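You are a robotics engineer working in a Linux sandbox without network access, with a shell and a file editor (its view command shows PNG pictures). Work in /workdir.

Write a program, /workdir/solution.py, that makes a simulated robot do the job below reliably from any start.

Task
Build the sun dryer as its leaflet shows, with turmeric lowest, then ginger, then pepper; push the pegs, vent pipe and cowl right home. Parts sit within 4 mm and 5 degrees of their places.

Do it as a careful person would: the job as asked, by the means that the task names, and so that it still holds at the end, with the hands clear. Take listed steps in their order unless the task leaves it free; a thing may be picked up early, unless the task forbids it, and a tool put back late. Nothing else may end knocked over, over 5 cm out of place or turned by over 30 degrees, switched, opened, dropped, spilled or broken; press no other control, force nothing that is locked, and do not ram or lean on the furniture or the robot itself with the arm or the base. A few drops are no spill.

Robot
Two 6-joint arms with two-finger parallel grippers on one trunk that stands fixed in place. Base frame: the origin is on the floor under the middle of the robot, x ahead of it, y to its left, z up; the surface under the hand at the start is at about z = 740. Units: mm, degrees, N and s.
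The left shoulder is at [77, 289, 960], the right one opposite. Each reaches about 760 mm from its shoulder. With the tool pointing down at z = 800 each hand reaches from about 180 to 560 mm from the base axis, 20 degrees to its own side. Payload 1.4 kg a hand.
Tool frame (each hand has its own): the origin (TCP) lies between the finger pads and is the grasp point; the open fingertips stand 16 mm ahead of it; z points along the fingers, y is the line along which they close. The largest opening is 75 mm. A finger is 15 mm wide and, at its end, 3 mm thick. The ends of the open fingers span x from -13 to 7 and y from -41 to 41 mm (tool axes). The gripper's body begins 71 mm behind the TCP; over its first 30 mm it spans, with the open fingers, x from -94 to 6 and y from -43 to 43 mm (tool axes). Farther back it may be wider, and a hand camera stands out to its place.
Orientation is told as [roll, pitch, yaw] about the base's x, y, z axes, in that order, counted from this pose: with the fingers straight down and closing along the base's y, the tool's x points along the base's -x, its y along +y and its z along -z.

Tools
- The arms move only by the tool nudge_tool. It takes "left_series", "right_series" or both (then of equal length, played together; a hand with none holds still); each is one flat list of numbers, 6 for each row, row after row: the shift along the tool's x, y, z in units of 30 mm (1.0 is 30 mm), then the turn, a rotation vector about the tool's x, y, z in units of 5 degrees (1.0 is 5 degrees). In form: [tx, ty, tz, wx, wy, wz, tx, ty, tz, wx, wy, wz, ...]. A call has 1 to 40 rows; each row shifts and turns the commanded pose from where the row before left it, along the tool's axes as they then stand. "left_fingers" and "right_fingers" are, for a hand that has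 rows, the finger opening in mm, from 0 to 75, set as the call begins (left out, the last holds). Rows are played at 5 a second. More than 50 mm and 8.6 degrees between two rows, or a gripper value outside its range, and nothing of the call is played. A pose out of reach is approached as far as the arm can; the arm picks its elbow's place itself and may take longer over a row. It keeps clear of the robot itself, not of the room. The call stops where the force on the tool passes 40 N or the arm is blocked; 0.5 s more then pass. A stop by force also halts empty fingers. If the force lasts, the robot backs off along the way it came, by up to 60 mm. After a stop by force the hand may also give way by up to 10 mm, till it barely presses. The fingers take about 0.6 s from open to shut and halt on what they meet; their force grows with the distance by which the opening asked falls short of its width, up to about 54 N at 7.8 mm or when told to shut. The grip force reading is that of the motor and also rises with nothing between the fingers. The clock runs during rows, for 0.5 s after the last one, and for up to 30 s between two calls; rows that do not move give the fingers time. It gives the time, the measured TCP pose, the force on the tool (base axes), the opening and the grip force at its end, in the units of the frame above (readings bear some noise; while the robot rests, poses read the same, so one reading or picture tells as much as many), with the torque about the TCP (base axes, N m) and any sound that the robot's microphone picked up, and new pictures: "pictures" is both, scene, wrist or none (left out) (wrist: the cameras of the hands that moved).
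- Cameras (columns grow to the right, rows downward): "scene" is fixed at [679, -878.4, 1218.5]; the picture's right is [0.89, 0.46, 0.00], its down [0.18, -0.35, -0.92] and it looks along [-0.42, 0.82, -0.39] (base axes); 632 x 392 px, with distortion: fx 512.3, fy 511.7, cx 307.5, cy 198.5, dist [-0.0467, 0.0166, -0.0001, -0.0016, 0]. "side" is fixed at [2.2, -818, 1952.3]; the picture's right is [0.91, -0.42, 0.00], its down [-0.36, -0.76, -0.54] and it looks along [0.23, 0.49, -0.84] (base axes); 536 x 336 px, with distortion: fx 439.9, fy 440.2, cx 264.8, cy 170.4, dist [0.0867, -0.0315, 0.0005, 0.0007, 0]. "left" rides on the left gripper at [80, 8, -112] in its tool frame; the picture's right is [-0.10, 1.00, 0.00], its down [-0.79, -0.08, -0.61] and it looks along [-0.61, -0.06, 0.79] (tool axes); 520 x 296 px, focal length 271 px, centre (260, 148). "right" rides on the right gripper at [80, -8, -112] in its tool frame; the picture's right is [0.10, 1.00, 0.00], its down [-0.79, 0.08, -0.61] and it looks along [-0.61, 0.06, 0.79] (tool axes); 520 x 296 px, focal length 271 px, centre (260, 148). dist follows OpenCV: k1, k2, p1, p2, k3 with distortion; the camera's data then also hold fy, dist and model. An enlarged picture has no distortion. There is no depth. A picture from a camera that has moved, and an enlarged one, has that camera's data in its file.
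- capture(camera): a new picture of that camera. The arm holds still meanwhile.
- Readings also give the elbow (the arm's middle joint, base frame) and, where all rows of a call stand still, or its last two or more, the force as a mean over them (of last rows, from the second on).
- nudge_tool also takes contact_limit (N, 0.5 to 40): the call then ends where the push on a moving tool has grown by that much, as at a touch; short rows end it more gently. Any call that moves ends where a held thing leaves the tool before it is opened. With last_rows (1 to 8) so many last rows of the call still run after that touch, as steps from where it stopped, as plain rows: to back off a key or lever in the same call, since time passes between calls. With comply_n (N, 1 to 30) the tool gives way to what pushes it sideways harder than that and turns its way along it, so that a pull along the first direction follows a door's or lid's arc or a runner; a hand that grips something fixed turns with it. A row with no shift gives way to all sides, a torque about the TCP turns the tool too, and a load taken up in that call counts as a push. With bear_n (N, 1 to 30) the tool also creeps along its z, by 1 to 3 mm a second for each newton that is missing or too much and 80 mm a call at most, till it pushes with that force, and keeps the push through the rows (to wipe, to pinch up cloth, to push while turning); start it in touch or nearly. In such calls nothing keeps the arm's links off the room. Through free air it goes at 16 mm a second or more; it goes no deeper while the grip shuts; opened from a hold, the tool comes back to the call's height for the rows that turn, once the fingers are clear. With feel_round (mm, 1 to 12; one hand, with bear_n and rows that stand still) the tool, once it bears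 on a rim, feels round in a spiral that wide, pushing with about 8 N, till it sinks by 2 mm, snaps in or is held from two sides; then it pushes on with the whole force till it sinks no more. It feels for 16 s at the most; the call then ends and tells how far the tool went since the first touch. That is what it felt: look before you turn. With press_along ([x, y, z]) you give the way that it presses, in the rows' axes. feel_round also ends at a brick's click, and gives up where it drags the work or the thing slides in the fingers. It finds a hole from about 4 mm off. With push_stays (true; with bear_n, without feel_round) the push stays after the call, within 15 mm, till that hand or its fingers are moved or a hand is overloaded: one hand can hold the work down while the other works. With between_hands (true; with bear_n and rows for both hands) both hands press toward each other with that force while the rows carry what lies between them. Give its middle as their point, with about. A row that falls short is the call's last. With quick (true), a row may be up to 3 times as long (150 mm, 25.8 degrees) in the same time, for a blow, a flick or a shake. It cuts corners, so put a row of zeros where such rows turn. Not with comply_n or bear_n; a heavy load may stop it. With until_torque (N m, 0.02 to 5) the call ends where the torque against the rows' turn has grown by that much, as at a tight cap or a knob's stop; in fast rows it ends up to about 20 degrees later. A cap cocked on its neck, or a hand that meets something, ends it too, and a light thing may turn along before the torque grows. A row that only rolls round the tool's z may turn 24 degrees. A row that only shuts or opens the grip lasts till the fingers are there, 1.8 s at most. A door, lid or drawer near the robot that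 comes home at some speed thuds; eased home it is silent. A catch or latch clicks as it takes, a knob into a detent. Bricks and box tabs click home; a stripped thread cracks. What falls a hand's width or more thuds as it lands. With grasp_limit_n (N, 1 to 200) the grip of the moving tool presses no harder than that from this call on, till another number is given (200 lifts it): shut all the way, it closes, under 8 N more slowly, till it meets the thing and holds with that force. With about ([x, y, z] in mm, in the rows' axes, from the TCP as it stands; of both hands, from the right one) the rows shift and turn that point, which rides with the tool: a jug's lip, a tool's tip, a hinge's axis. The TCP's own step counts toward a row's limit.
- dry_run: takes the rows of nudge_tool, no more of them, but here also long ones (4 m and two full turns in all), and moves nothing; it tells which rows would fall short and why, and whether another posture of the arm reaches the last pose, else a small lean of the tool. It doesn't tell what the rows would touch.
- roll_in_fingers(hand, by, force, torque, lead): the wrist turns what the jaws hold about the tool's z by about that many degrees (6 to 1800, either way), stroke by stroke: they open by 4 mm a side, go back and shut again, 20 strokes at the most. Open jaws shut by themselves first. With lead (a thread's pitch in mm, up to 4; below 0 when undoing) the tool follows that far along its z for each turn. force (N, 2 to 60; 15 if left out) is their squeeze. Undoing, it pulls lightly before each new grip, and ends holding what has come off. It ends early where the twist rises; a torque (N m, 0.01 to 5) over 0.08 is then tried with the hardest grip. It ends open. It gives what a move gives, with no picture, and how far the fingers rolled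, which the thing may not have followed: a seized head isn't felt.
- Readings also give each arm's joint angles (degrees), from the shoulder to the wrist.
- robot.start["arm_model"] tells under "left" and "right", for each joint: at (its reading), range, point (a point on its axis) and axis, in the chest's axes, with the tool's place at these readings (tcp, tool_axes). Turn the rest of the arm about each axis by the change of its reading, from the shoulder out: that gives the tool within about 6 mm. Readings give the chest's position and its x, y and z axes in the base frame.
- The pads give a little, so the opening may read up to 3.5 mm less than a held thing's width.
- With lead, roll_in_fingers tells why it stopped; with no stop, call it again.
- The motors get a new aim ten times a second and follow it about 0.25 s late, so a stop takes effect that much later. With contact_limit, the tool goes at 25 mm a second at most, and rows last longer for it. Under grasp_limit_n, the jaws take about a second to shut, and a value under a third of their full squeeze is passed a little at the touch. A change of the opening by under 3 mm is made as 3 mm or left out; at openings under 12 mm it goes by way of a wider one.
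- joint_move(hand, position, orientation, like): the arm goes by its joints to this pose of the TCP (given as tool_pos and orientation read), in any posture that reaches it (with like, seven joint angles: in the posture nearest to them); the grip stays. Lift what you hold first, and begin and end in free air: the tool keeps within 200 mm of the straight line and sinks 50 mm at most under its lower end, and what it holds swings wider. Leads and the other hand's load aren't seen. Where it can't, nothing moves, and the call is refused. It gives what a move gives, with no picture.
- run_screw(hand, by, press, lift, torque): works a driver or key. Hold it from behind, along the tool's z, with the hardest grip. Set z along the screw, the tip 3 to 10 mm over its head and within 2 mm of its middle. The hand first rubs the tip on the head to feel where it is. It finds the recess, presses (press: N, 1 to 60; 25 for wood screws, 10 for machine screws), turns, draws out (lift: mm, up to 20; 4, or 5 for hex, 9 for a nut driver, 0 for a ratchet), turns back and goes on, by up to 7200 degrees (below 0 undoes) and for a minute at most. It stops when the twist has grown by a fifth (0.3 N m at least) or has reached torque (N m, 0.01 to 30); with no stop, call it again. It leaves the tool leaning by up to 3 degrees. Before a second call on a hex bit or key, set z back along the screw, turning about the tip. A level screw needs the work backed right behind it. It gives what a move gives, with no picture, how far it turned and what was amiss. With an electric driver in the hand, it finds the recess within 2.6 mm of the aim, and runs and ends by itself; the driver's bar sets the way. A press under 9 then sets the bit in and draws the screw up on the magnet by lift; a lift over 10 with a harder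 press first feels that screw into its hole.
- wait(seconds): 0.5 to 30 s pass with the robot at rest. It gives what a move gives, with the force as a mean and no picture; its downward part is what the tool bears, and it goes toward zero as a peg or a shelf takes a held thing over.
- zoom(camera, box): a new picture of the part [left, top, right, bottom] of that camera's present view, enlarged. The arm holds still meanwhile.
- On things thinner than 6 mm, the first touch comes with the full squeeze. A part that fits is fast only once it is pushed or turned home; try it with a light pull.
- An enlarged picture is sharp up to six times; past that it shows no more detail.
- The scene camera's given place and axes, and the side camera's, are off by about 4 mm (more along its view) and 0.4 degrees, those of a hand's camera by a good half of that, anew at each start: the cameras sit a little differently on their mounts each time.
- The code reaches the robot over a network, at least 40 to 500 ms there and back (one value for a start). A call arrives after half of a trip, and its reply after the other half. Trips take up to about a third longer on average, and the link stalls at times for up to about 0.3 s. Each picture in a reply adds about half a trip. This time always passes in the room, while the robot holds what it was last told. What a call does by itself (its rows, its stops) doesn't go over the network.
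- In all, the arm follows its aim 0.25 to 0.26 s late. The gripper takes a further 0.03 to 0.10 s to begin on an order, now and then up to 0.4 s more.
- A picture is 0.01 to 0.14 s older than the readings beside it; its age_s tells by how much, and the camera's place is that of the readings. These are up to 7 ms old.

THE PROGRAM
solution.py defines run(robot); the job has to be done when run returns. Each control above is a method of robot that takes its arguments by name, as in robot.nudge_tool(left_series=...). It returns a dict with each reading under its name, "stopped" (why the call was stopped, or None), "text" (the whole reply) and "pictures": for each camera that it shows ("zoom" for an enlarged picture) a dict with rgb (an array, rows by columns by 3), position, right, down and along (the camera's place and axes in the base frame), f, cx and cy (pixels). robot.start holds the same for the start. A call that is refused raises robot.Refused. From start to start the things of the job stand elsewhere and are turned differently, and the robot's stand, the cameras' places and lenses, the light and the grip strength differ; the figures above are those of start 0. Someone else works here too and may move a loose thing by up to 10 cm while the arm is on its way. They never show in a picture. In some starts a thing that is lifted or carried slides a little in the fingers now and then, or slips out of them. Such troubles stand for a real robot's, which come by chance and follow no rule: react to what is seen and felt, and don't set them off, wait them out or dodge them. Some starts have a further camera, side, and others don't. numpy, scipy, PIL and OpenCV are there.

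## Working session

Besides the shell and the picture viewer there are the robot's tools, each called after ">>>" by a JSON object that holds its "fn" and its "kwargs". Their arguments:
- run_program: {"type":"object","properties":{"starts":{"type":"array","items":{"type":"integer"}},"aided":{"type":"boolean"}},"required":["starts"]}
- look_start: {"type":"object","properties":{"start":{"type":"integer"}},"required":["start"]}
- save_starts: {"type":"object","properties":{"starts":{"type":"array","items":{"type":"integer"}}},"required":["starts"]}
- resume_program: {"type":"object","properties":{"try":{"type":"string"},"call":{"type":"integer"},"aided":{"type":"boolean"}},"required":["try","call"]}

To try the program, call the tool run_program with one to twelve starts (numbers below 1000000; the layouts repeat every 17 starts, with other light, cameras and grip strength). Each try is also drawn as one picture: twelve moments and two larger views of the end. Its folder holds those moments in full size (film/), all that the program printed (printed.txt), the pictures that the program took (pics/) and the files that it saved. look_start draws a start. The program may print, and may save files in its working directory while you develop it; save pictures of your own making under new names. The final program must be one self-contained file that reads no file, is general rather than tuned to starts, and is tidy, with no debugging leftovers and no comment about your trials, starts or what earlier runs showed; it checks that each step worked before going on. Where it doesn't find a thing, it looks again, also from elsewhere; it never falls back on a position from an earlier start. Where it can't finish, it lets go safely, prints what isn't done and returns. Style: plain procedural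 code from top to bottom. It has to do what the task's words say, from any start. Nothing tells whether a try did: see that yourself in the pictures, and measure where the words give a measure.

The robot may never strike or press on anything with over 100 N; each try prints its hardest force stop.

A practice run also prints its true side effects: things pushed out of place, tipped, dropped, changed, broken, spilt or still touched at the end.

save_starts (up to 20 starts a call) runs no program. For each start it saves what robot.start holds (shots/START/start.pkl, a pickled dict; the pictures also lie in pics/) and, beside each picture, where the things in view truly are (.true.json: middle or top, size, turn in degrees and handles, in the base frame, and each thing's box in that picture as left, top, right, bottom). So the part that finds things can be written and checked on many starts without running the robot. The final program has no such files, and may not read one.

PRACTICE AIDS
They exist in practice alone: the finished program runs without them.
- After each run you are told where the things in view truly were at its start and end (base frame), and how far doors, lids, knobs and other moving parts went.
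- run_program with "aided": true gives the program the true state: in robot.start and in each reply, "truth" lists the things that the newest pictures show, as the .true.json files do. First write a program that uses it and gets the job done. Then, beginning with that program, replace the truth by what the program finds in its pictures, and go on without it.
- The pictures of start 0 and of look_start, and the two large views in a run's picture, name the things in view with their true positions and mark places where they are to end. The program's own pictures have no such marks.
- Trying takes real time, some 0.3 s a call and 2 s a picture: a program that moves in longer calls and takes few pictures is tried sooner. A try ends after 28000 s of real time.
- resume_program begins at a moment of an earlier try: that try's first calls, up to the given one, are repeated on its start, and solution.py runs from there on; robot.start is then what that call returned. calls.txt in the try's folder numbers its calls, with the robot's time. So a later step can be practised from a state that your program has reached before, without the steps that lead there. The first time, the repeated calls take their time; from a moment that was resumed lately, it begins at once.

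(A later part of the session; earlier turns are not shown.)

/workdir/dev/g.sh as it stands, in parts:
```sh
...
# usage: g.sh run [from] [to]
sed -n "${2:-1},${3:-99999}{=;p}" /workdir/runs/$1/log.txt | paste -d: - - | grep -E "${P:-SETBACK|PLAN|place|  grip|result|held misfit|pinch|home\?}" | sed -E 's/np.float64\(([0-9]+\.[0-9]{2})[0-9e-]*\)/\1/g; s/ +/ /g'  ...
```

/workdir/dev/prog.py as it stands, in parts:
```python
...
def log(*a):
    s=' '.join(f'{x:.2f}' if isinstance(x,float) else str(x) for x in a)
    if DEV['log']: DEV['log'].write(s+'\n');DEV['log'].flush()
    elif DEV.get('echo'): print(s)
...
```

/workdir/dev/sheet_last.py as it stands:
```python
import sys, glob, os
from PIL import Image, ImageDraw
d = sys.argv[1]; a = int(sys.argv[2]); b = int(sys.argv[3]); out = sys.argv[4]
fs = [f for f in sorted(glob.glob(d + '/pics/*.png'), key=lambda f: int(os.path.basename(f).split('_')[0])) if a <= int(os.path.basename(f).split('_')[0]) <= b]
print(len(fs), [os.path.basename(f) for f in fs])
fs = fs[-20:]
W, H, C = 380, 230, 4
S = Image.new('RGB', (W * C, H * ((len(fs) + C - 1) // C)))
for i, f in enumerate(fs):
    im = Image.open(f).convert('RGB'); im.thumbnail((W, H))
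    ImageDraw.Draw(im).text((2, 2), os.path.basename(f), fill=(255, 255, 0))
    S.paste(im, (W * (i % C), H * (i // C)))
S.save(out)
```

View /tmp/s407.png

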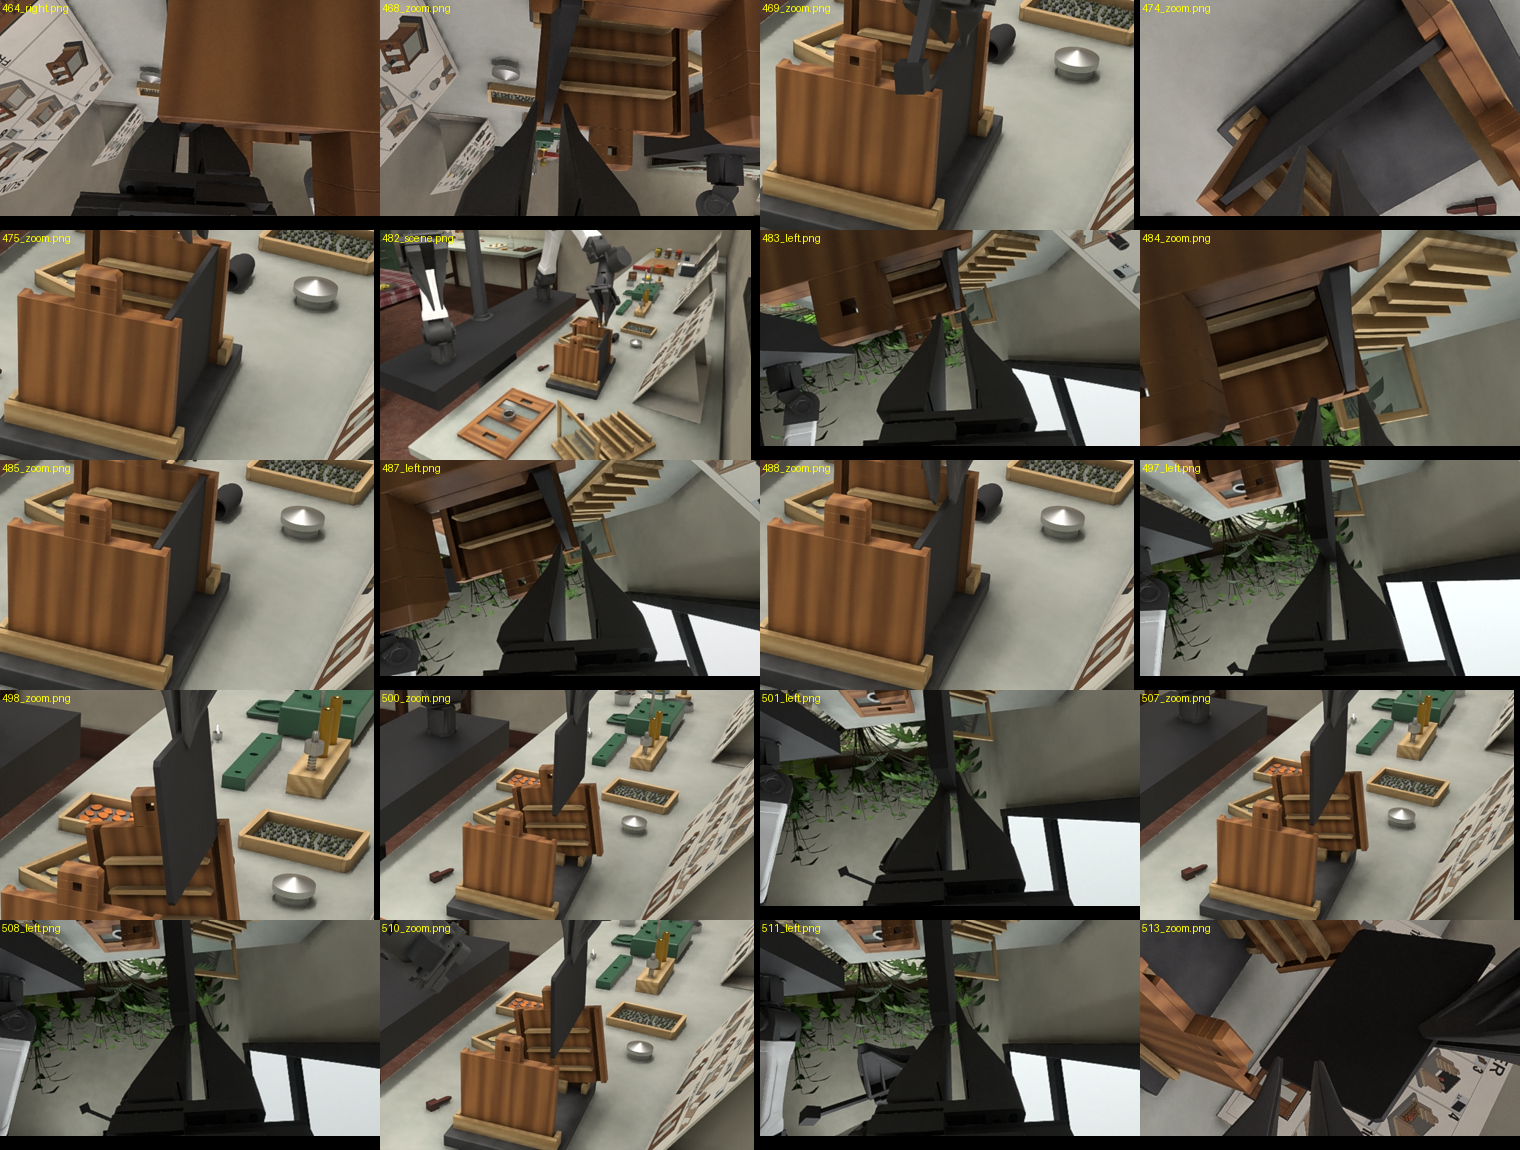

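```bash
cd /workdir && python3 - <<'EOF'
from PIL import Image, ImageDraw
d='runs/064_start407/pics/'
fs=['442_zoom','441_right','446_zoom','447_right','451_zoom','452_right','463_zoom','475_zoom']
W,H=640,390
S=Image.new('RGB',(W*2,H*4))
for i,f in enumerate(fs):
    im=Image.open(d+f+'.png').convert('RGB'); s=min(W/im.width,H/im.height); im=im.resize((int(im.width*s),int(im.height*s)),Image.LANCZOS)
    im=im.point(lambda v:int(255*(v/255)**0.75))
    ImageDraw.Draw(im).text((2,2),f,fill=(255,255,0)); S.paste(im,(W*(i%2),H*(i//2)))
S.save('/tmp/s407b.png')
EOF
grep -n "def side_model\|'side'" -A12 src/20_models.py | sed -n 1,60p
```

```text
59:def side_model():
60-    """The board lies about x = 0, with its runners toward +x."""
61-    solids = [('teak', box(-8, 1, -70, 70, 0, 125)), ('teak', box(1, 8, -54.2, 54.2, 0, 125)),
62-              ('teak', np.vstack([box(-8, 8, -18, 18, 125, 155.5), box(-5, 5, -15, 15, 159, 160)])),
63-              ('hole', box(-8.05, 8.05, -4, 4, 140, 148))] + mirrored([('teak', box(1, 8, 61.8, 70, 0, 125))], 1)
64-    for z in RUNNERS:
65-        solids.append(('pine', prism([(-52, z - 5), (52, z - 5), (52, z - 3), (46, z), (-46, z), (-52, z - 3)], 8, 18, 0)))
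66-    return make_model(solids, [(-8, 8, -70, 70, 0, 125), (-8, 8, -18, 18, 125, 160)]
67-                      + [(8, 18, -52, 52, z - 5, z) for z in RUNNERS], 0.21)
68-
69-
70-def panel_model(glazed):
71-    edge = [(75, 0), (78, 4), (78, 120), (75, 124)]
--
141:MODELS = {'base': base_model(), 'side': side_model(), 'back': panel_model(False), 'pane': panel_model(True),
142-          'tray': tray_model(), 'roof': roof_model(), 'peg': peg_model(), 'pipe': pipe_model(), 'cowl': cowl_model(),
143-          'holder': holder_model(), 'leaflet': leaflet_model(),
144-          'shelf': make_model([('robot', box(-245, 0, -433, 433, -65, 0))], [(-245, 1.5, -435, 435, -66, 1)])}
145-TRAYS = ('turmeric', 'ginger', 'pepper')
146:KIND = {'base': 'base', 'holder': 'holder', 'leaflet': 'leaflet', 'side 1': 'side', 'side 2': 'side', 'back': 'back',
147-        'pane': 'pane', 'turmeric': 'tray', 'ginger': 'tray', 'pepper': 'tray', 'roof': 'roof', 'peg 1': 'peg',
148-        'peg 2': 'peg', 'pipe': 'pipe', 'cowl': 'cowl', 'rack': 'rack', 'shelf': 'shelf'}
149-IN_HOLDER = {'side 1': shift(-85, 0, 12), 'side 2': shift(-25, 0, 12) @ turn('z', 180),
150-             'back': shift(35, 0, 12) @ turn('z', 90), 'pane': shift(85, 0, 12) @ turn('z', 90)}
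151-MODELS['rack'] = make_model(MODELS['holder']['solids'] + [
152-    (material, apply(T, corners)) for name, T in IN_HOLDER.items() for material, corners in MODELS[KIND[name]]['solids']])
153-# How each thing can rest on the bench, the usual way first.
154-REST_POSES = {kind: [np.eye(4)] for kind in MODELS}
155-REST_POSES.update(peg=[shift(-5.5, 0, 7)], leaflet=[turn('y', -62)],
156-                  pipe=[shift(27, 0, 14.6) @ turn('y', -90), np.eye(4), shift(z=54) @ turn('y', 180)])
157-
158-
--
165:    turned = {'pipe': shift(z=54) @ turn('x', 180), 'peg': shift(11) @ turn('z', 180), 'side': turn('z', 180)}
166-    return [T, T @ turned[KIND[name]]] if KIND[name] in turned else [T]
```

View /tmp/s407b.png

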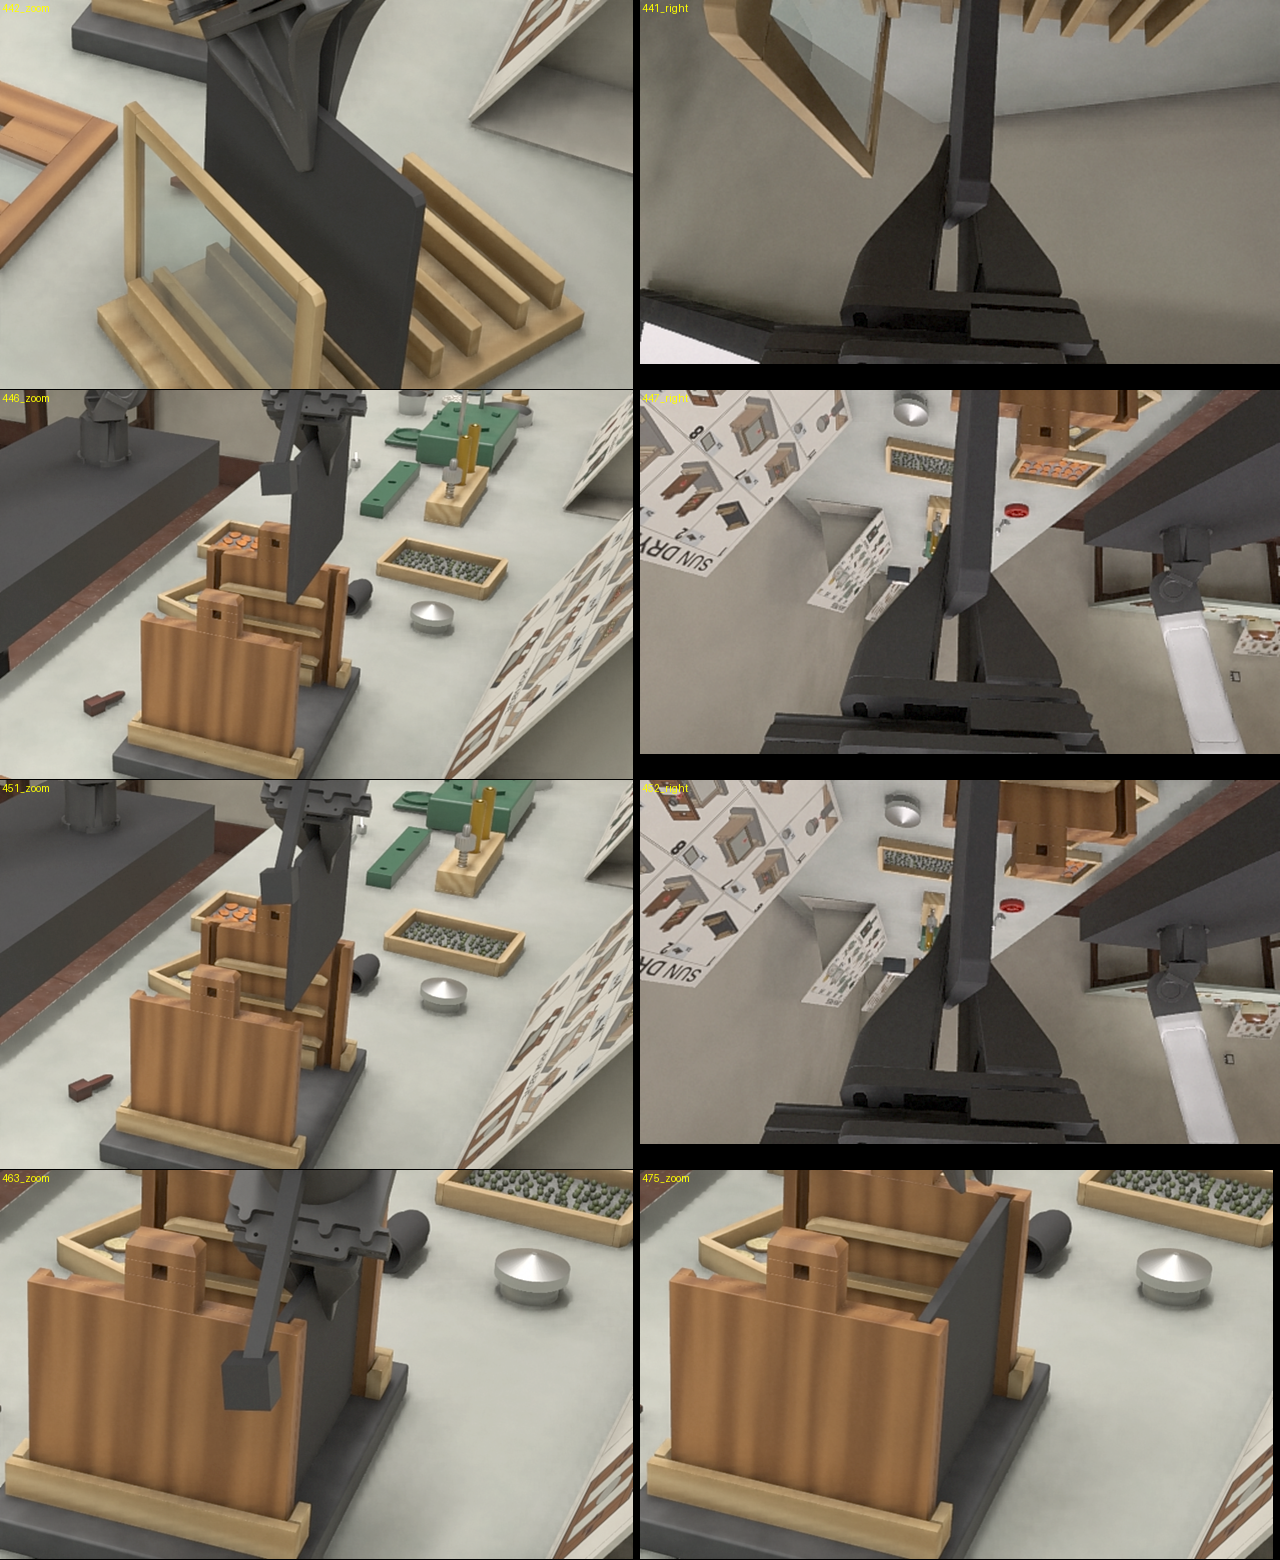

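```bash
cd /workdir && python3 - <<'EOF'
from PIL import Image, ImageDraw
d='runs/064_start407/pics/'
fs=['468_zoom','474_zoom','484_zoom','487_left']
W,H=700,400
S=Image.new('RGB',(W*2,H*2))
for i,f in enumerate(fs):
    im=Image.open(d+f+'.png').convert('RGB'); s=min(W/im.width,H/im.height); im=im.resize((int(im.width*s),int(im.height*s)),Image.LANCZOS)
    im=im.point(lambda v:int(255*(v/255)**0.65))
    ImageDraw.Draw(im).text((2,2),f,fill=(255,255,0)); S.paste(im,(W*(i%2),H*(i//2)))
S.save('/tmp/s407c.png')
EOF
for r in runs/05[13468]_* runs/063_*; do [ -f $r/log.txt ] && grep -h -E "result back" -A1 $r/log.txt | tr '\n' ' ' | sed -E 's/np.float64//g; s/\(([0-9]+\.[0-9])[0-9]*\)/\1/g; s/ +/ /g' | cut -c1-150 | sed "s|^|$(basename $r) |"; echo; done | grep -v '^$' | awk '{print}' | head -45
```

```text
051_start247  result back [0.77 0.95] (1.4, 0.5) truth back in base [ 0.31 -58.12 81.97] est [ -0.92 -57.93 82.27] yaw 93.00 est 92.80 tilt 0 [760.0, 884.0] [156.0
051_start272  result back [0.82 0.75] (0.9, 0.4) truth back in base [ -0.23 -58.52 82.02] est [ 0.9 -58.75 82.43] yaw 83.00 est 82.60 tilt 0 [760.0, 884.0] [156.0,
051_start300  result back [0.8 0.96] (1.1, 0.1) truth back in base [ 1.47 -57.82 82.12] est [ 0.66 -57.62 81.89] yaw 90.00 est 89.50 tilt 0 [760.0, 884.0] [156.0, 
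051_start301  result back [0.95 0.96] (0.9, 0.2) truth back in base [ 1.9 -57.28 82.18] est [ 1.41 -57.79 82.49] yaw -19.00 est -18.60 tilt 0 [760.0, 884.0] [156.0
051_start302  result back [0.9 0.84] (2.0, 0.1) truth back in base [ 0.66 -57.54 81.92] est [ -1.53 -58.3 83.08] yaw 96.00 est 96.20 tilt 0 [760.0, 884.0] [156.0, 
051_start303  result back [0.95 0.73] (0.8, 0.4) truth back in base [ 0.71 -58.15 81.94] est [ -0.02 -57.82 83.16] yaw 87.00 est 86.40 tilt 0 [760.0, 884.0] [156.0
051_start304  result back [0.89] (2.0, 0.1) truth back in base [ 0.27 59.06 81.96] est [-1.41 57.54 83.08] yaw 91.00 est 91.50 tilt 0 [760.0, 884.0] [156.0, 6.0, 1
051_start305  result back [0.74 0.72] (1.1, 0.3) truth back in base [ 0.35 -57.17 81.98] est [ 1.36 -57.71 81.59] yaw 94.00 est 94.10 tilt 0 [760.0, 884.0] [156.0,
053_start306  result back [0.62 0.66] (0.7, 0.1) truth back in base [ 0.03 -58.66 81.92] est [ 0.25 -58.87 82.16] yaw 82.00 est 82.40 tilt 0 [760.0, 884.0] [156.0,
053_start307  result back [0.92 0.93] (1.6, 0.3) truth back in base [ 0.77 -58.72 81.86] est [ -1.62 -58.66 82.69] yaw 69.00 est 69.10 tilt 0 [760.0, 884.0] [156.0
053_start308  result back [0.76 0.95] (0.5, 0.6) truth back in base [ -0.51 -58.03 82.03] est [ -0.08 -58.39 82.33] yaw 87.00 est 86.80 tilt 0 [760.0, 884.0] [156.
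053_start309  result back [0.65 0.94] (1.2, 0.3) truth back in base [ 1.1 -57.77 82.16] est [ 0.93 -58.3 82.7 ] yaw 1.00 est 0.00 tilt 0 [760.0, 884.0] [156.0, 6.0
053_start310  result back [0.64 0.87] (1.5, 0.1) truth back in base [ -0.83 -58.75 81.85] est [ 1.59 -58.6 82.52] yaw 83.00 est 82.80 tilt 0 [760.0, 884.0] [156.0,
053_start311  result back [0.79 0.94] (0.9, 0.1) truth back in base [ 0.92 -56.64 82.25] est [ 0.49 -57.5 82.49] yaw -2.00 est -2.10 tilt 0 [760.0, 884.0] [156.0, 
053_start312  result back [0.71 0.97] (1.2, 0.5) truth back in base [ -1.25 -57.03 82.27] est [ -0.87 -57.26 82.96] yaw -34.00 est -34.10 tilt 0 [760.0, 884.0] [15
053_start313  result back [0.99 0.63] (1.0, 0.6) truth back in base [ 0.78 -57.35 81.94] est [ 0.77 -58.01 81.93] yaw -13.00 est -13.30 tilt 0 [760.0, 884.0] [156.
054_start314  result back [0.72 0.98] (2.1, 0.1) truth back in base [-0.48 57.43 81.87] est [ 1.76 57.74 81.91] yaw 26.00 est 26.30 tilt 0 [760.0, 884.0] [156.0, 6
054_start315  result back [0.72 0.72] (0.4, 1.8) truth back in base [ -1.38 -58.24 81.84] est [ 0.88 -57.6 82.23] yaw 93.00 est 93.00 tilt 0 [760.0, 884.0] [156.0,
054_start316  result back [0.98 0.63] (0.8, 0.6) truth back in base [ 1.09 -56.91 82.24] est [ 0.5 -57.92 82.74] yaw 24.00 est 23.40 tilt 0 [760.0, 884.0] [156.0, 
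054_start317  result back [0.93 0.93] (1.3, 0.2) truth back in base [ 1.58 -58.82 82.12] est [ 1.65 -58.71 82.11] yaw 90.00 est 89.40 tilt 0 [760.0, 884.0] [156.0,
054_start318  result back [0.95 0.65] (1.7, 0.3) truth back in base [ 1.95 -57.49 82.03] est [ 1.89 -57.77 82.15] yaw -18.00 est -18.40 tilt 0 [760.0, 884.0] [156.
054_start319  result back [0.92 0.67] (2.7, 0.2) truth back in base [ 0.82 -58.35 82.05] est [ 2.63 -58.05 81.67] yaw 96.00 est 96.40 tilt 0 [760.0, 884.0] [156.0,
054_start320  result back [0.79] (1.0, 1.4) truth back in base [ 0.33 -58.03 82.03] est [ -1.27 -58.05 82.24] yaw 87.00 est 86.20 tilt 0 [760.0, 884.0] [156.0, 6.0
054_start321  result back [0.98] (0.9, 0.1) truth back in base [ 0.96 -59.17 81.89] est [ 1.05 -58.52 82.09] yaw 91.00 est 91.20 tilt 0 [760.0, 884.0] [156.0, 6.0,
054_start322  result back [0.77 0.94] (1.1, 0.1) truth back in base [-1.35 58.29 81.94] est [-1.29 58.63 81.85] yaw 94.00 est 93.80 tilt 0 [760.0, 884.0] [156.0, 6
056_start323  result back [0.6 0.8] (3.8, 1.5) truth back in base [ 0.7 -58.42 82. ] est [ 3.33 -59.71 81.56] yaw 82.00 est 82.60 tilt 0 [760.0, 884.0] [156.0, 6.0
056_start324  result back [0.75 0.98] (0.4, 0.4) truth back in base [ -0.46 -58.09 81.89] est [ 0.07 -58. 82.56] yaw 70.00 est 69.10 tilt 0 [760.0, 884.0] [156.0, 
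056_start329  result back [0.71 0.99] (1.0, 0.3) truth back in base [ -0.89 -56.99 82.3 ] est [ 0.78 -57.66 82.84] yaw -34.00 est -34.40 tilt 0 [760.0, 884.0] [156
056_start332  result back [0.97 0.75] (0.7, 0.6) truth back in base [ -0.1 -57.28 81.86] est [ 1.06 -57.96 81.77] yaw 93.00 est 93.20 tilt 0 [760.0, 884.0] [156.0,
056_start335  result back [0.67 0.93] (1.5, 0.3) truth back in base [ 1.74 -57.27 82.19] est [ 1.26 -57.54 82. ] yaw -19.00 est -18.90 tilt 0 [760.0, 884.0] [156.0
056_start339  result back [0.78 0.92] (1.6, 0.9) truth back in base [ 1.17 -58.31 81.93] est [ 0.75 -58.49 83.26] yaw 94.00 est 93.30 tilt 0 [760.0, 884.0] [156.0,
058_start403  result back [0.62 0.99] (0.6, 0.3) truth back in base [ 0.98 -57.61 82.18] est [ 0.82 -57.52 82.29] yaw -19.00 est -18.60 tilt 0 [760.0, 884.0] [156.
058_start406  result back [0.97 0.96] (2.7, 1.2) truth back in base [ 0.07 -58.93 82.06] est [ 1.32 -56.77 83.65] yaw 91.00 est 91.20 tilt 0 [760.0, 884.0] [156.0,
063_start345  result back [0.97 0.71] (1.0, 0.1) truth back in base [ 1.15 -56.76 82.17] est [ 0.91 -57.53 82.42] yaw -2.00 est -2.30 tilt 0 [760.0, 884.0] [156.0,
063_start348  result back [0.8 0.94] (0.5, 0.4) truth back in base [ 0.94 58.02 81.77] est [ 0.82 58.5 82.15] yaw 27.00 est 26.30 tilt 0 [760.0, 884.0] [156.0, 6.0
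063_start352  result back [0.93 1. ] (2.7, 0.0) truth back in base [ 1.88 -57.11 82.3 ] est [ 2.72 -57.98 82.97] yaw -19.00 est -19.10 tilt 0 [760.0, 884.0] [156.0
063_start406  result back [0.98 0.62] (1.0, 0.1) truth back in base [ 1. -59.23 81.85] est [ 1.02 -57.89 82.57] yaw 92.00 est 91.40 tilt 0 [760.0, 884.0] [156.0, 6
```

View /tmp/s407c.png

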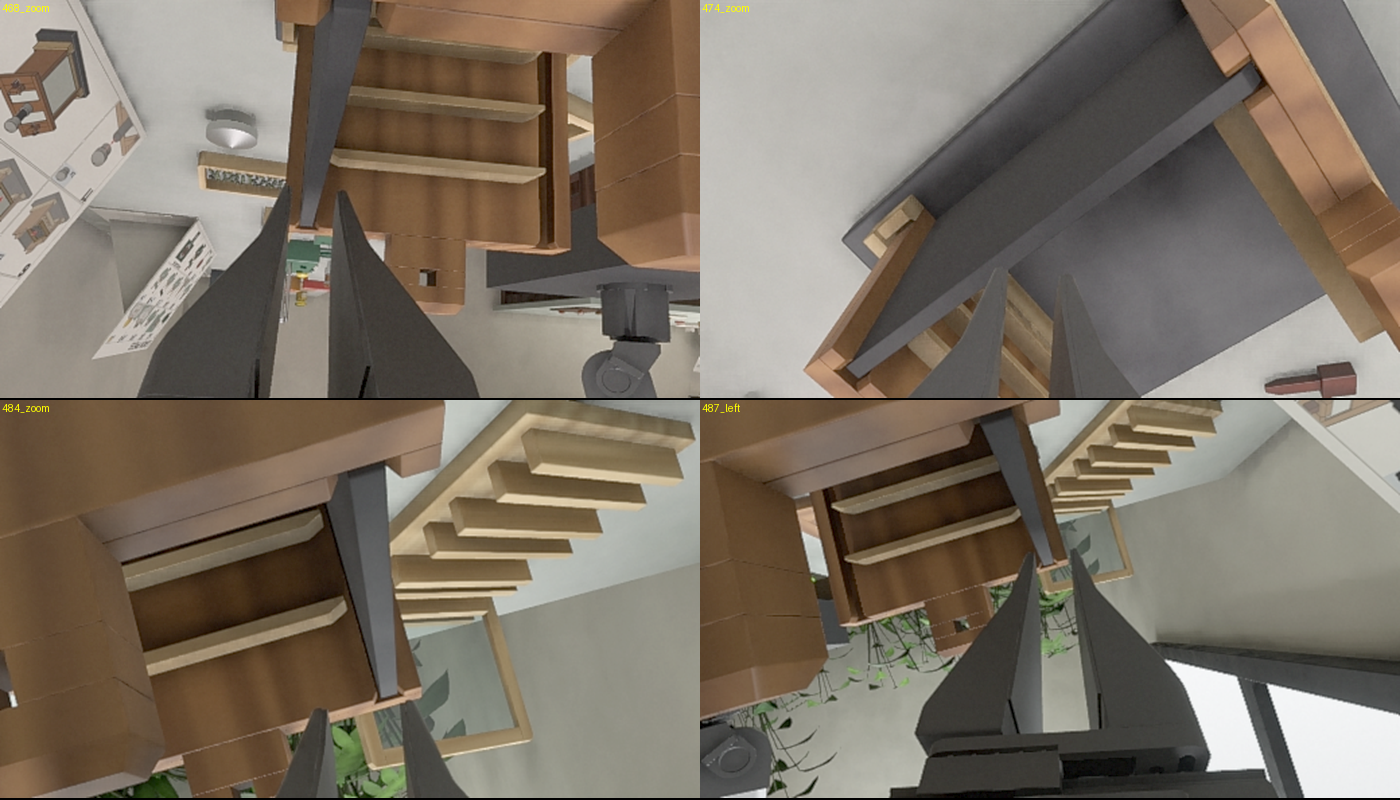

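```bash
cd /workdir; python3 - <<'EOF'
import re,glob,numpy as np,collections
num=r'[-\d.e]+'
E=collections.defaultdict(list); H=collections.defaultdict(list); rej=[]
for d in sorted(glob.glob('runs/0[456]*_*')):
    if int(d[5:8])<45: continue
    try: L=open(d+'/log.txt').read().split('\n')
    except: continue
    last={}
    for i,l in enumerate(L):
        m=re.match(r'\s+truth (.*?) in base \[(.*?)\] est \[(.*?)\]',l)
        if m: last[m.group(1)]=(np.array(m.group(2).split(),float),np.array(m.group(3).split(),float))
        m=re.match(r'\s+home\? (.*?) ('+num+') ('+num+')$',l)
        if m:
            n=m.group(1); k=n.split()[0]; k='tray' if k in('turmeric','ginger','pepper') else k
            mm,dg=float(m.group(2)),float(m.group(3)); H[k].append((mm,dg))
            if n in last: E[k].append(last[n][1]-last[n][0])
            if mm>(2.8 if k=='tray' else 3.3) or (dg>4.2 and k!='peg'): rej.append((d[5:],n,mm,dg,last.get(n)))
for k in H:
    h=np.array(H[k]); e=np.array(E[k])
    print(k,len(h),'mm p50/90/98/max',np.round(np.percentile(h[:,0],[50,90,98,100]),1),'deg',np.round(np.percentile(h[:,1],[50,98,100]),1),'err rms',np.round(np.sqrt((e**2).mean(0)),2),'max',np.round(np.abs(e).max(0),1))
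for r in rej: print(r)
EOF
sed -n 20,58p src/20_models.py; sed -n 70,100p src/20_models.py
```

```text
side 95 mm p50/90/98/max [0.6 1.  1.1 1.5] deg [0.2 0.6 1.1] err rms [0.56 0.54 0.32] max [1.5 1.3 0.7]
back 51 mm p50/90/98/max [  1.2   2.8 116.1 116.3] deg [0.4 1.6 1.9] err rms [1.19 0.72 0.59] max [2.6 2.2 1.6]
tray 143 mm p50/90/98/max [ 0.8  1.3  1.6 11.6] deg [0.3 0.6 0.8] err rms [19.66 15.27  5.64] max [235.1 182.5  49.8]
pane 48 mm p50/90/98/max [1.5 2.2 3.3 3.5] deg [0.4 2.1 2.3] err rms [0.95 0.91 0.35] max [2.5 1.9 0.9]
roof 47 mm p50/90/98/max [0.8 1.1 1.4 1.5] deg [0.2 0.5 0.6] err rms [0.57 0.57 0.25] max [1.5 1.2 0.6]
peg 92 mm p50/90/98/max [1.1 1.8 2.2 2.3] deg [1.  2.6 2.9] err rms [0.67 0.67 0.43] max [1.8 1.6 0.8]
pipe 45 mm p50/90/98/max [1.2 2.  2.5 3.1] deg [0.2 1.1 1.5] err rms [0.87 1.18 0.62] max [1.9 3.6 1.9]
cowl 45 mm p50/90/98/max [1.1 1.6 1.9 1.9] deg [0.2 0.3 0.4] err rms [0.69 0.59 0.56] max [1.6 1.5 1.2]
('051_start302', 'back', 116.31, 0.12, (array([  0.66, -57.54,  81.92]), array([ -1.53, -58.3 ,  83.08])))
('054_start315', 'pane', 3.47, 0.96, (array([ 1.5 , 56.82, 82.13]), array([ 3.4 , 58.67, 81.9 ])))
('054_start319', 'back', 116.08, 0.43, (array([  0.82, -58.35,  82.05]), array([  2.63, -58.05,  81.67])))
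('056_start323', 'back', 3.77, 1.55, (array([  0.7 , -58.42,  82.  ]), array([  3.33, -59.71,  81.56])))
('056_start323', 'back', 4.26, 1.35, (array([  0.7 , -58.42,  82.  ]), array([  3.33, -59.71,  81.56])))
('056_start335', 'pepper', 11.42, 0.79, (array([ -1.15,  12.57, 122.97]), array([ -1.6 ,  11.31, 122.96])))
('063_start352', 'pepper', 11.65, 0.21, (array([  0.2 ,  12.02, 122.97]), array([  0.17,  11.64, 122.74])))
    angles = np.arange(32) * np.pi / 16
    return np.array([(r * np.cos(a), r * np.sin(a), z) for r, z in profile for a in angles])


def mirrored(solids, axis):
    flip = np.where(np.arange(3) == axis, -1.0, 1.0)
    return solids + [(material, corners * flip) for material, corners in solids]


def make_model(solids, boxes=(), kg=0.0, turns=1):
    """solids are convex (material, corners); boxes (limits, then the radius of upright edges) serve collision checks.

    turns is the model's symmetry about z: 1, 2, or 0 for a round thing."""
    planes, owner, edges, corners = [], [], [], []
    for index, (_, points) in enumerate(solids):
        hull = ConvexHull(points)
        face = (np.abs(hull.equations[:, None] - hull.equations).max(2) < 1e-5).argmax(1)
        for triangle, own, neighbours in zip(hull.simplices + len(corners), face, face[hull.neighbors]):
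            edges += [np.delete(triangle, k) for k in range(3) if own < neighbours[k]]
        planes += list(hull.equations[np.unique(face)])
        owner += [index] * len(np.unique(face))
        corners += list(points)
    corners = np.array(corners)
    middle = (corners.min(0) + corners.max(0)) / 2
    boxes = np.array([(*limits, 0)[:7] for limits in boxes], float)
    return dict(solids=solids, planes=np.array(planes), owner=np.array(owner), edges=np.array(edges), corners=corners,
                first=np.searchsorted(owner, np.arange(len(solids))), middle=middle, kg=kg, turns=turns,
                materials=np.array([MATERIALS.index(material) for material, _ in solids]),
                radius=np.linalg.norm(corners - middle, axis=1).max(), boxes=boxes)


def base_model():
    end = ('pine', prism([(70.6, 20), (79, 20), (79, 40), (73, 40), (70.6, 36)], 72, 88.5, 0))
    slot = [('pine', prism([(88.5, 20), (98, 20), (98, 40), (90.9, 40), (88.5, 36)], -79, 79, 1)),
            ('pine', prism([(62, 20), (71.5, 20), (71.5, 36), (69.1, 40), (62, 40)], -48, 48, 1))] + mirrored([end], 1)
    return make_model([('slate', box(-119.5, 119.5, -84.5, 84.5, 0, 19.6))] + mirrored(slot, 0),
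                      [(-120, 120, -85, 85, 0, 20), (62, 98, -79, 79, 20, 40), (-98, -62, -79, 79, 20, 40)], 2.0, 2)


def panel_model(glazed):
    edge = [(75, 0), (78, 4), (78, 120), (75, 124)]
    if glazed:
        solids = mirrored([('pine', prism(edge + [(66, 124), (66, 0)], -3, 3, 1))], 0)
        solids += [('pine', box(-66, 66, -3, 3, 0, 12)), ('pine', box(-66, 66, -3, 3, 112, 124))]
    else:
        solids = [('black', prism(edge + [(-x, z) for x, z in edge], -3, 3, 1))]
    return make_model(solids, [(-78, 78, -3, 3, 0, 124)], 0.08, 2)


def tray_model():
    end = ('pine', prism([(62.5, -49), (67.5, -49), (70.5, -42), (70.5, 42), (67.5, 49), (62.5, 49)], 0, 18, 2))
    solids = mirrored([end], 0) + mirrored([('pine', box(-62.5, 62.5, 42.4, 49, 0, 18))], 1)
    boxes = [(-70.5, 70.5, -49, 49, 0, 6), (-70.5, 70.5, -49, -42.4, 0, 18), (-70.5, 70.5, 42.4, 49, 0, 18),
             (-70.5, -62.5, -49, 49, 0, 18), (62.5, 70.5, -49, 49, 0, 18)]
    return make_model(solids + [('spice', box(-62.5, 62.5, -42.4, 42.4, 0, 3))], boxes, 0.06, 2)


def roof_model():
    end = [('teak', box(88.8, 115, -62, 62, 0, 12)), ('teak', box(62, 71.2, -62, 62, 0, 12))]
    end += mirrored([('teak', box(71.2, 88.8, 18.8, 62, 0, 12))], 1)
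    solids = mirrored(end, 0) + mirrored([('teak', box(-115, 115, 62, 80, 0, 12))], 1)
    solids += [('teak', box(-22, 22, -62, 62, 0, 12)), ('metal', lathe((19, 12), (19, 28))),
               ('hole', lathe((14, 27), (14, 28.05)))]
    return make_model(solids, [(-115, 115, -80, 80, 0, 12), (-19, 19, -19, 19, 12, 28, 19)], 0.28, 2)


def peg_model():
    """The axis is x, with the tip toward +x and the underside of the head at x = 0."""
    shaft = np.vstack([box(-0.2, 22.1, -3.35, 3.35, -3.35, 3.35), box(29.1, 29.2, -1.8, 1.8, -1.8, 1.8)])
    return make_model([('peg', box(-17.8, -0.2, -6.8, 6.8, -6.8, 6.8)), ('peg', shaft)],
```

```bash
cd /workdir
awk '/checkpoint hover pepper/{f++} f==1' runs/063_start352/log.txt | grep -v -E "fit |snap |miss " | sed -n '1,42p' | cut -c1-165; for r in runs/0[456]*_*; do [ -f $r/log.txt ] && n=$(grep -c -E "^PLAN (back|pane)" $r/log.txt) && [ $n -gt 2 ] && echo "$(basename $r) L$(( ${r##*start} % 17 )) $(grep -E '^PLAN (back|pane)|^SETBACK (back|pane)' $r/log.txt | cut -d' ' -f1-5 | tr '\n' ';')"; done | cut -c1-220
```

```text
== checkpoint hover pepper call 491 cpu 44 wall 583
  [492] 832s nudge_tool left n2 7.7mm pos[521.8, 36.2, 874.0] F[-4.2, 3.1, -2.0] gap6.1 g60.1 
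  [493] 833s nudge_tool left n1 3.6mm pos[520.1, 32.4, 874.8] F[-0.3, -0.2, 0.6] gap6.1 g60.0 contact_limit=16
  at [ 39.   112.95   3.28] lag -0.63 [-0.45 -0.63 -0.81 -0.07 -0.12  0.05]
  [494] 834s nudge_tool left n1 4.2mm pos[518.8, 28.0, 874.2] F[-3.9, 3.2, -1.6] gap6.1 g60.6 contact_limit=16
  at [ 37.54 108.69   3.27] lag -0.81 [-0.28 -0.81 -0.07  0.04  0.29 -0.12]
  [495] 835s nudge_tool left n1 4.8mm pos[516.8, 25.2, 872.1] F[5.0, -3.6, -0.4] gap6.1 g60.4 contact_limit=16
  at [ 36.07 104.44   3.26] lag 0.30 [ 1.65  0.3   1.12  0.07 -0.11  0.04]
  [496] 836s nudge_tool left n2 5.2mm pos[515.7, 21.2, 874.5] F[-0.5, 1.9, -1.8] gap6.1 g60.0 contact_limit=16
  at [ 34.6  100.19   3.24] lag 0.54 [ 0.24  0.54 -0.87  0.   -0.31 -0.16]
  [497] 838s nudge_tool left n4 14.0mm pos[511.7, 6.8, 877.4] F[-3.8, 2.6, -1.5] gap6.1 g60.3 contact_limit=16
  at [30.03 86.95  3.21] lag -0.81 [-1.71 -0.81 -2.25 -0.23  0.09  0.1 ]
  [498] 841s nudge_tool left n12 45.1mm pos[498.0, -36.2, 873.5] F[-3.7, 4.8, -1.7] gap6.1 g60.1 contact_limit=16
  at [14.69 42.53  3.1 ] lag -0.01 [-0.1  -0.01  1.72  0.07  0.15  0.01]
  [499] 844s nudge_tool left n12 44.0mm pos[482.9, -78.3, 876.5] F[-4.9, 5.7, -0.9] gap6.1 g60.3 contact_limit=16
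  at [-0.   -0.01  3.  ] lag -0.80 [-0.46 -0.8  -1.03 -0.19 -0.09  0.18]
  [500] 846s nudge_tool left n1 2.7mm pos[484.7, -75.8, 872.9] F[6.2, -5.3, 1.2] gap6.1 g60.3 contact_limit=16
  at [0.  0.  0.8] lag -0.17 [ 0.13  0.29  0.13  0.32 -0.18 -0.16]
  [501] 846s zoom camera=scene box=[266, 150, 371, 216]
  [502] 846s capture camera=left
  grip pepper [0.93 0.95] slid [ 0.59  0.22 -0.92 -0.21  0.04 -0.17]
  doubt 0.44 helper False
  [503] 848s nudge_tool left n1 2.4mm pos[486.0, -75.0, 873.5] F[-6.0, 6.7, -1.3] gap6.1 g59.7 
  [504] 849s nudge_tool left n1 5.7mm pos[485.5, -79.1, 872.7] F[1.7, -1.1, -0.2] gap6.1 g60.7 
  [505] 850s nudge_tool left n1 2.6mm pos[484.9, -78.1, 872.8] F[2.9, -2.8, -0.3] gap6.1 g59.8 
  [506] 852s nudge_tool left n3 0.0mm pos[484.7, -78.0, 873.1] F[2.48, -2.31, -0.1] gap14.9 g0.1 left_fingers=14.6
  [507] 854s nudge_tool left n3 18.1mm pos[485.0, -78.6, 889.9] F[4.9, -3.8, -0.9] gap14.9 g0.0 
  [508] 856s nudge_tool left n5 37.1mm pos[494.4, -45.7, 893.0] F[4.1, -4.8, -0.6] gap14.9 g0.1 
  [509] 858s nudge_tool left n5 36.4mm pos[506.8, -10.7, 889.0] F[-2.5, 1.2, -1.4] gap14.9 g0.0 
  [510] 858s capture camera=left
  [511] 858s zoom camera=scene box=[266, 151, 371, 216]
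  [512] 860s nudge_tool left n3 0.0mm pos[506.6, -11.3, 889.3] F[4.15, -3.14, 0.34] gap12.0 g0.1 left_fingers=12.0
  [513] 866s nudge_tool left n23 84.6mm pos[459.9, -46.4, 919.3] F[0.3, -0.2, -0.3] gap12.0 g0.0 
  leg left 1.97 [25.9  38.36 87.91 20.94 52.03 86.51]
  [514] 869s nudge_tool left n11 36.1mm pos[439.2, -21.4, 914.5] F[-4.9, -0.8, 1.7] gap12.0 g0.0 
  leg left 2.35 [ 20.65  42.91  95.22  16.6   27.29 107.54]
  [515] 869s zoom camera=left box=[142, 6, 381, 142]
  [516] 869s zoom camera=scene box=[266, 150, 371, 215]
  result pepper [0.99 0.93] (np.float64(11.787438943378621), np.float64(0.2930275033572013))
    truth pepper in base [  0.2   12.02 122.97] est [  0.17  11.64 122.74] yaw 161.00 est -19.30 tilt 0 [854.0, 872.0] [141.0, 98.0, 18.0]
  home? pepper 11.65 0.21
PLAN pepper left 17.57 base [ -4.88  45.7   24.96   0.   156.01  -0.  ]
041_start207 L3 PLAN back right 8.79 base;PLAN back right 9.14 base;PLAN pane right 24.72 base;
041_start209 L5 PLAN back right 9.09 base;PLAN pane right 24.87 base;SETBACK pane the pane slipped;PLAN pane right 23.44 base;
041_start217 L13 PLAN back right 41.47 base;PLAN back left 24.88 base;PLAN pane right 33.85 base;
042_start215 L11 PLAN back right 14.80 base;SETBACK back let fall;PLAN back right 14.41 base;PLAN pane right 26.82 base;
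043_start228 L7 PLAN back right 8.91 base;PLAN back right 10.85 base;SETBACK back the back was;PLAN pane right 22.39 base;
051_start300 L11 PLAN back right 14.25 base;PLAN pane right 25.13 base;SETBACK pane the pane slipped;PLAN pane right 25.29 base;
051_start302 L13 PLAN back right 41.76 base;PLAN back left 24.04 base;PLAN pane right 35.85 base;
053_start310 L4 PLAN back right 10.49 base;SETBACK back the back was;PLAN back right 12.66 base;PLAN pane right 24.61 base;SETBACK pane something holds the;PLAN pane right 24.79 base;
054_start315 L9 PLAN back right 12.28 base;PLAN pane right 27.50 base;PLAN pane left 25.25 base;
054_start319 L13 PLAN back right 41.08 base;PLAN back left 27.21 base;PLAN pane right 34.91 base;
056_start323 L0 PLAN back right 9.72 base;PLAN back right 10.84 base;SETBACK back the back was;PLAN back right 10.96 base;PLAN pane right 24.55 base;
```

```bash
cd /workdir && grep -n -E "held misfit|result pepper" runs/063_start352/log.txt runs/056_start335/log.txt runs/058_start403/log.txt | grep -B1 pepper | cut -c1-150; ls runs/063_start352/pics | grep png | awk -F_ '$1>525 && $1<556' | tr '\n' ' '; python3 dev/sheet_last.py runs/063_start352 533 552 /tmp/s352.png
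```

```text
runs/063_start352/log.txt:1836:  held misfit 0.49 0.13
runs/063_start352/log.txt:1881:  result pepper [0.99 0.93] (np.float64(11.787438943378621), np.float64(0.2930275033572013))
runs/063_start352/log.txt:2038:  held misfit 0.42 0.33
runs/063_start352/log.txt:2075:  result pepper [0.91 0.97] (np.float64(0.551652753950469), np.float64(0.3304195245052522))
--
runs/056_start335/log.txt:2018:  held misfit 1.67 0.18
runs/056_start335/log.txt:2061:  result pepper [0.91 0.88] (np.float64(11.452814418187065), np.float64(0.8892127400053139))
runs/056_start335/log.txt:2222:  held misfit 0.30 0.29
runs/056_start335/log.txt:2242:  result pepper [0.93 0.91] (np.float64(1.0644861967913422), np.float64(0.43104588370178604))
--
runs/058_start403/log.txt:1769:  held misfit 0.85 0.24
runs/058_start403/log.txt:1788:  result pepper [0.94 0.9 ] (np.float64(0.3451599310200486), np.float64(0.20285161900648))
527_zoom.png 528_left.png 530_zoom.png 531_left.png 542_zoom.png 543_left.png 551_left.png 552_zoom.png 4 ['542_zoom.png', '543_left.png', '551_left.png', '552_zoom.png']
```

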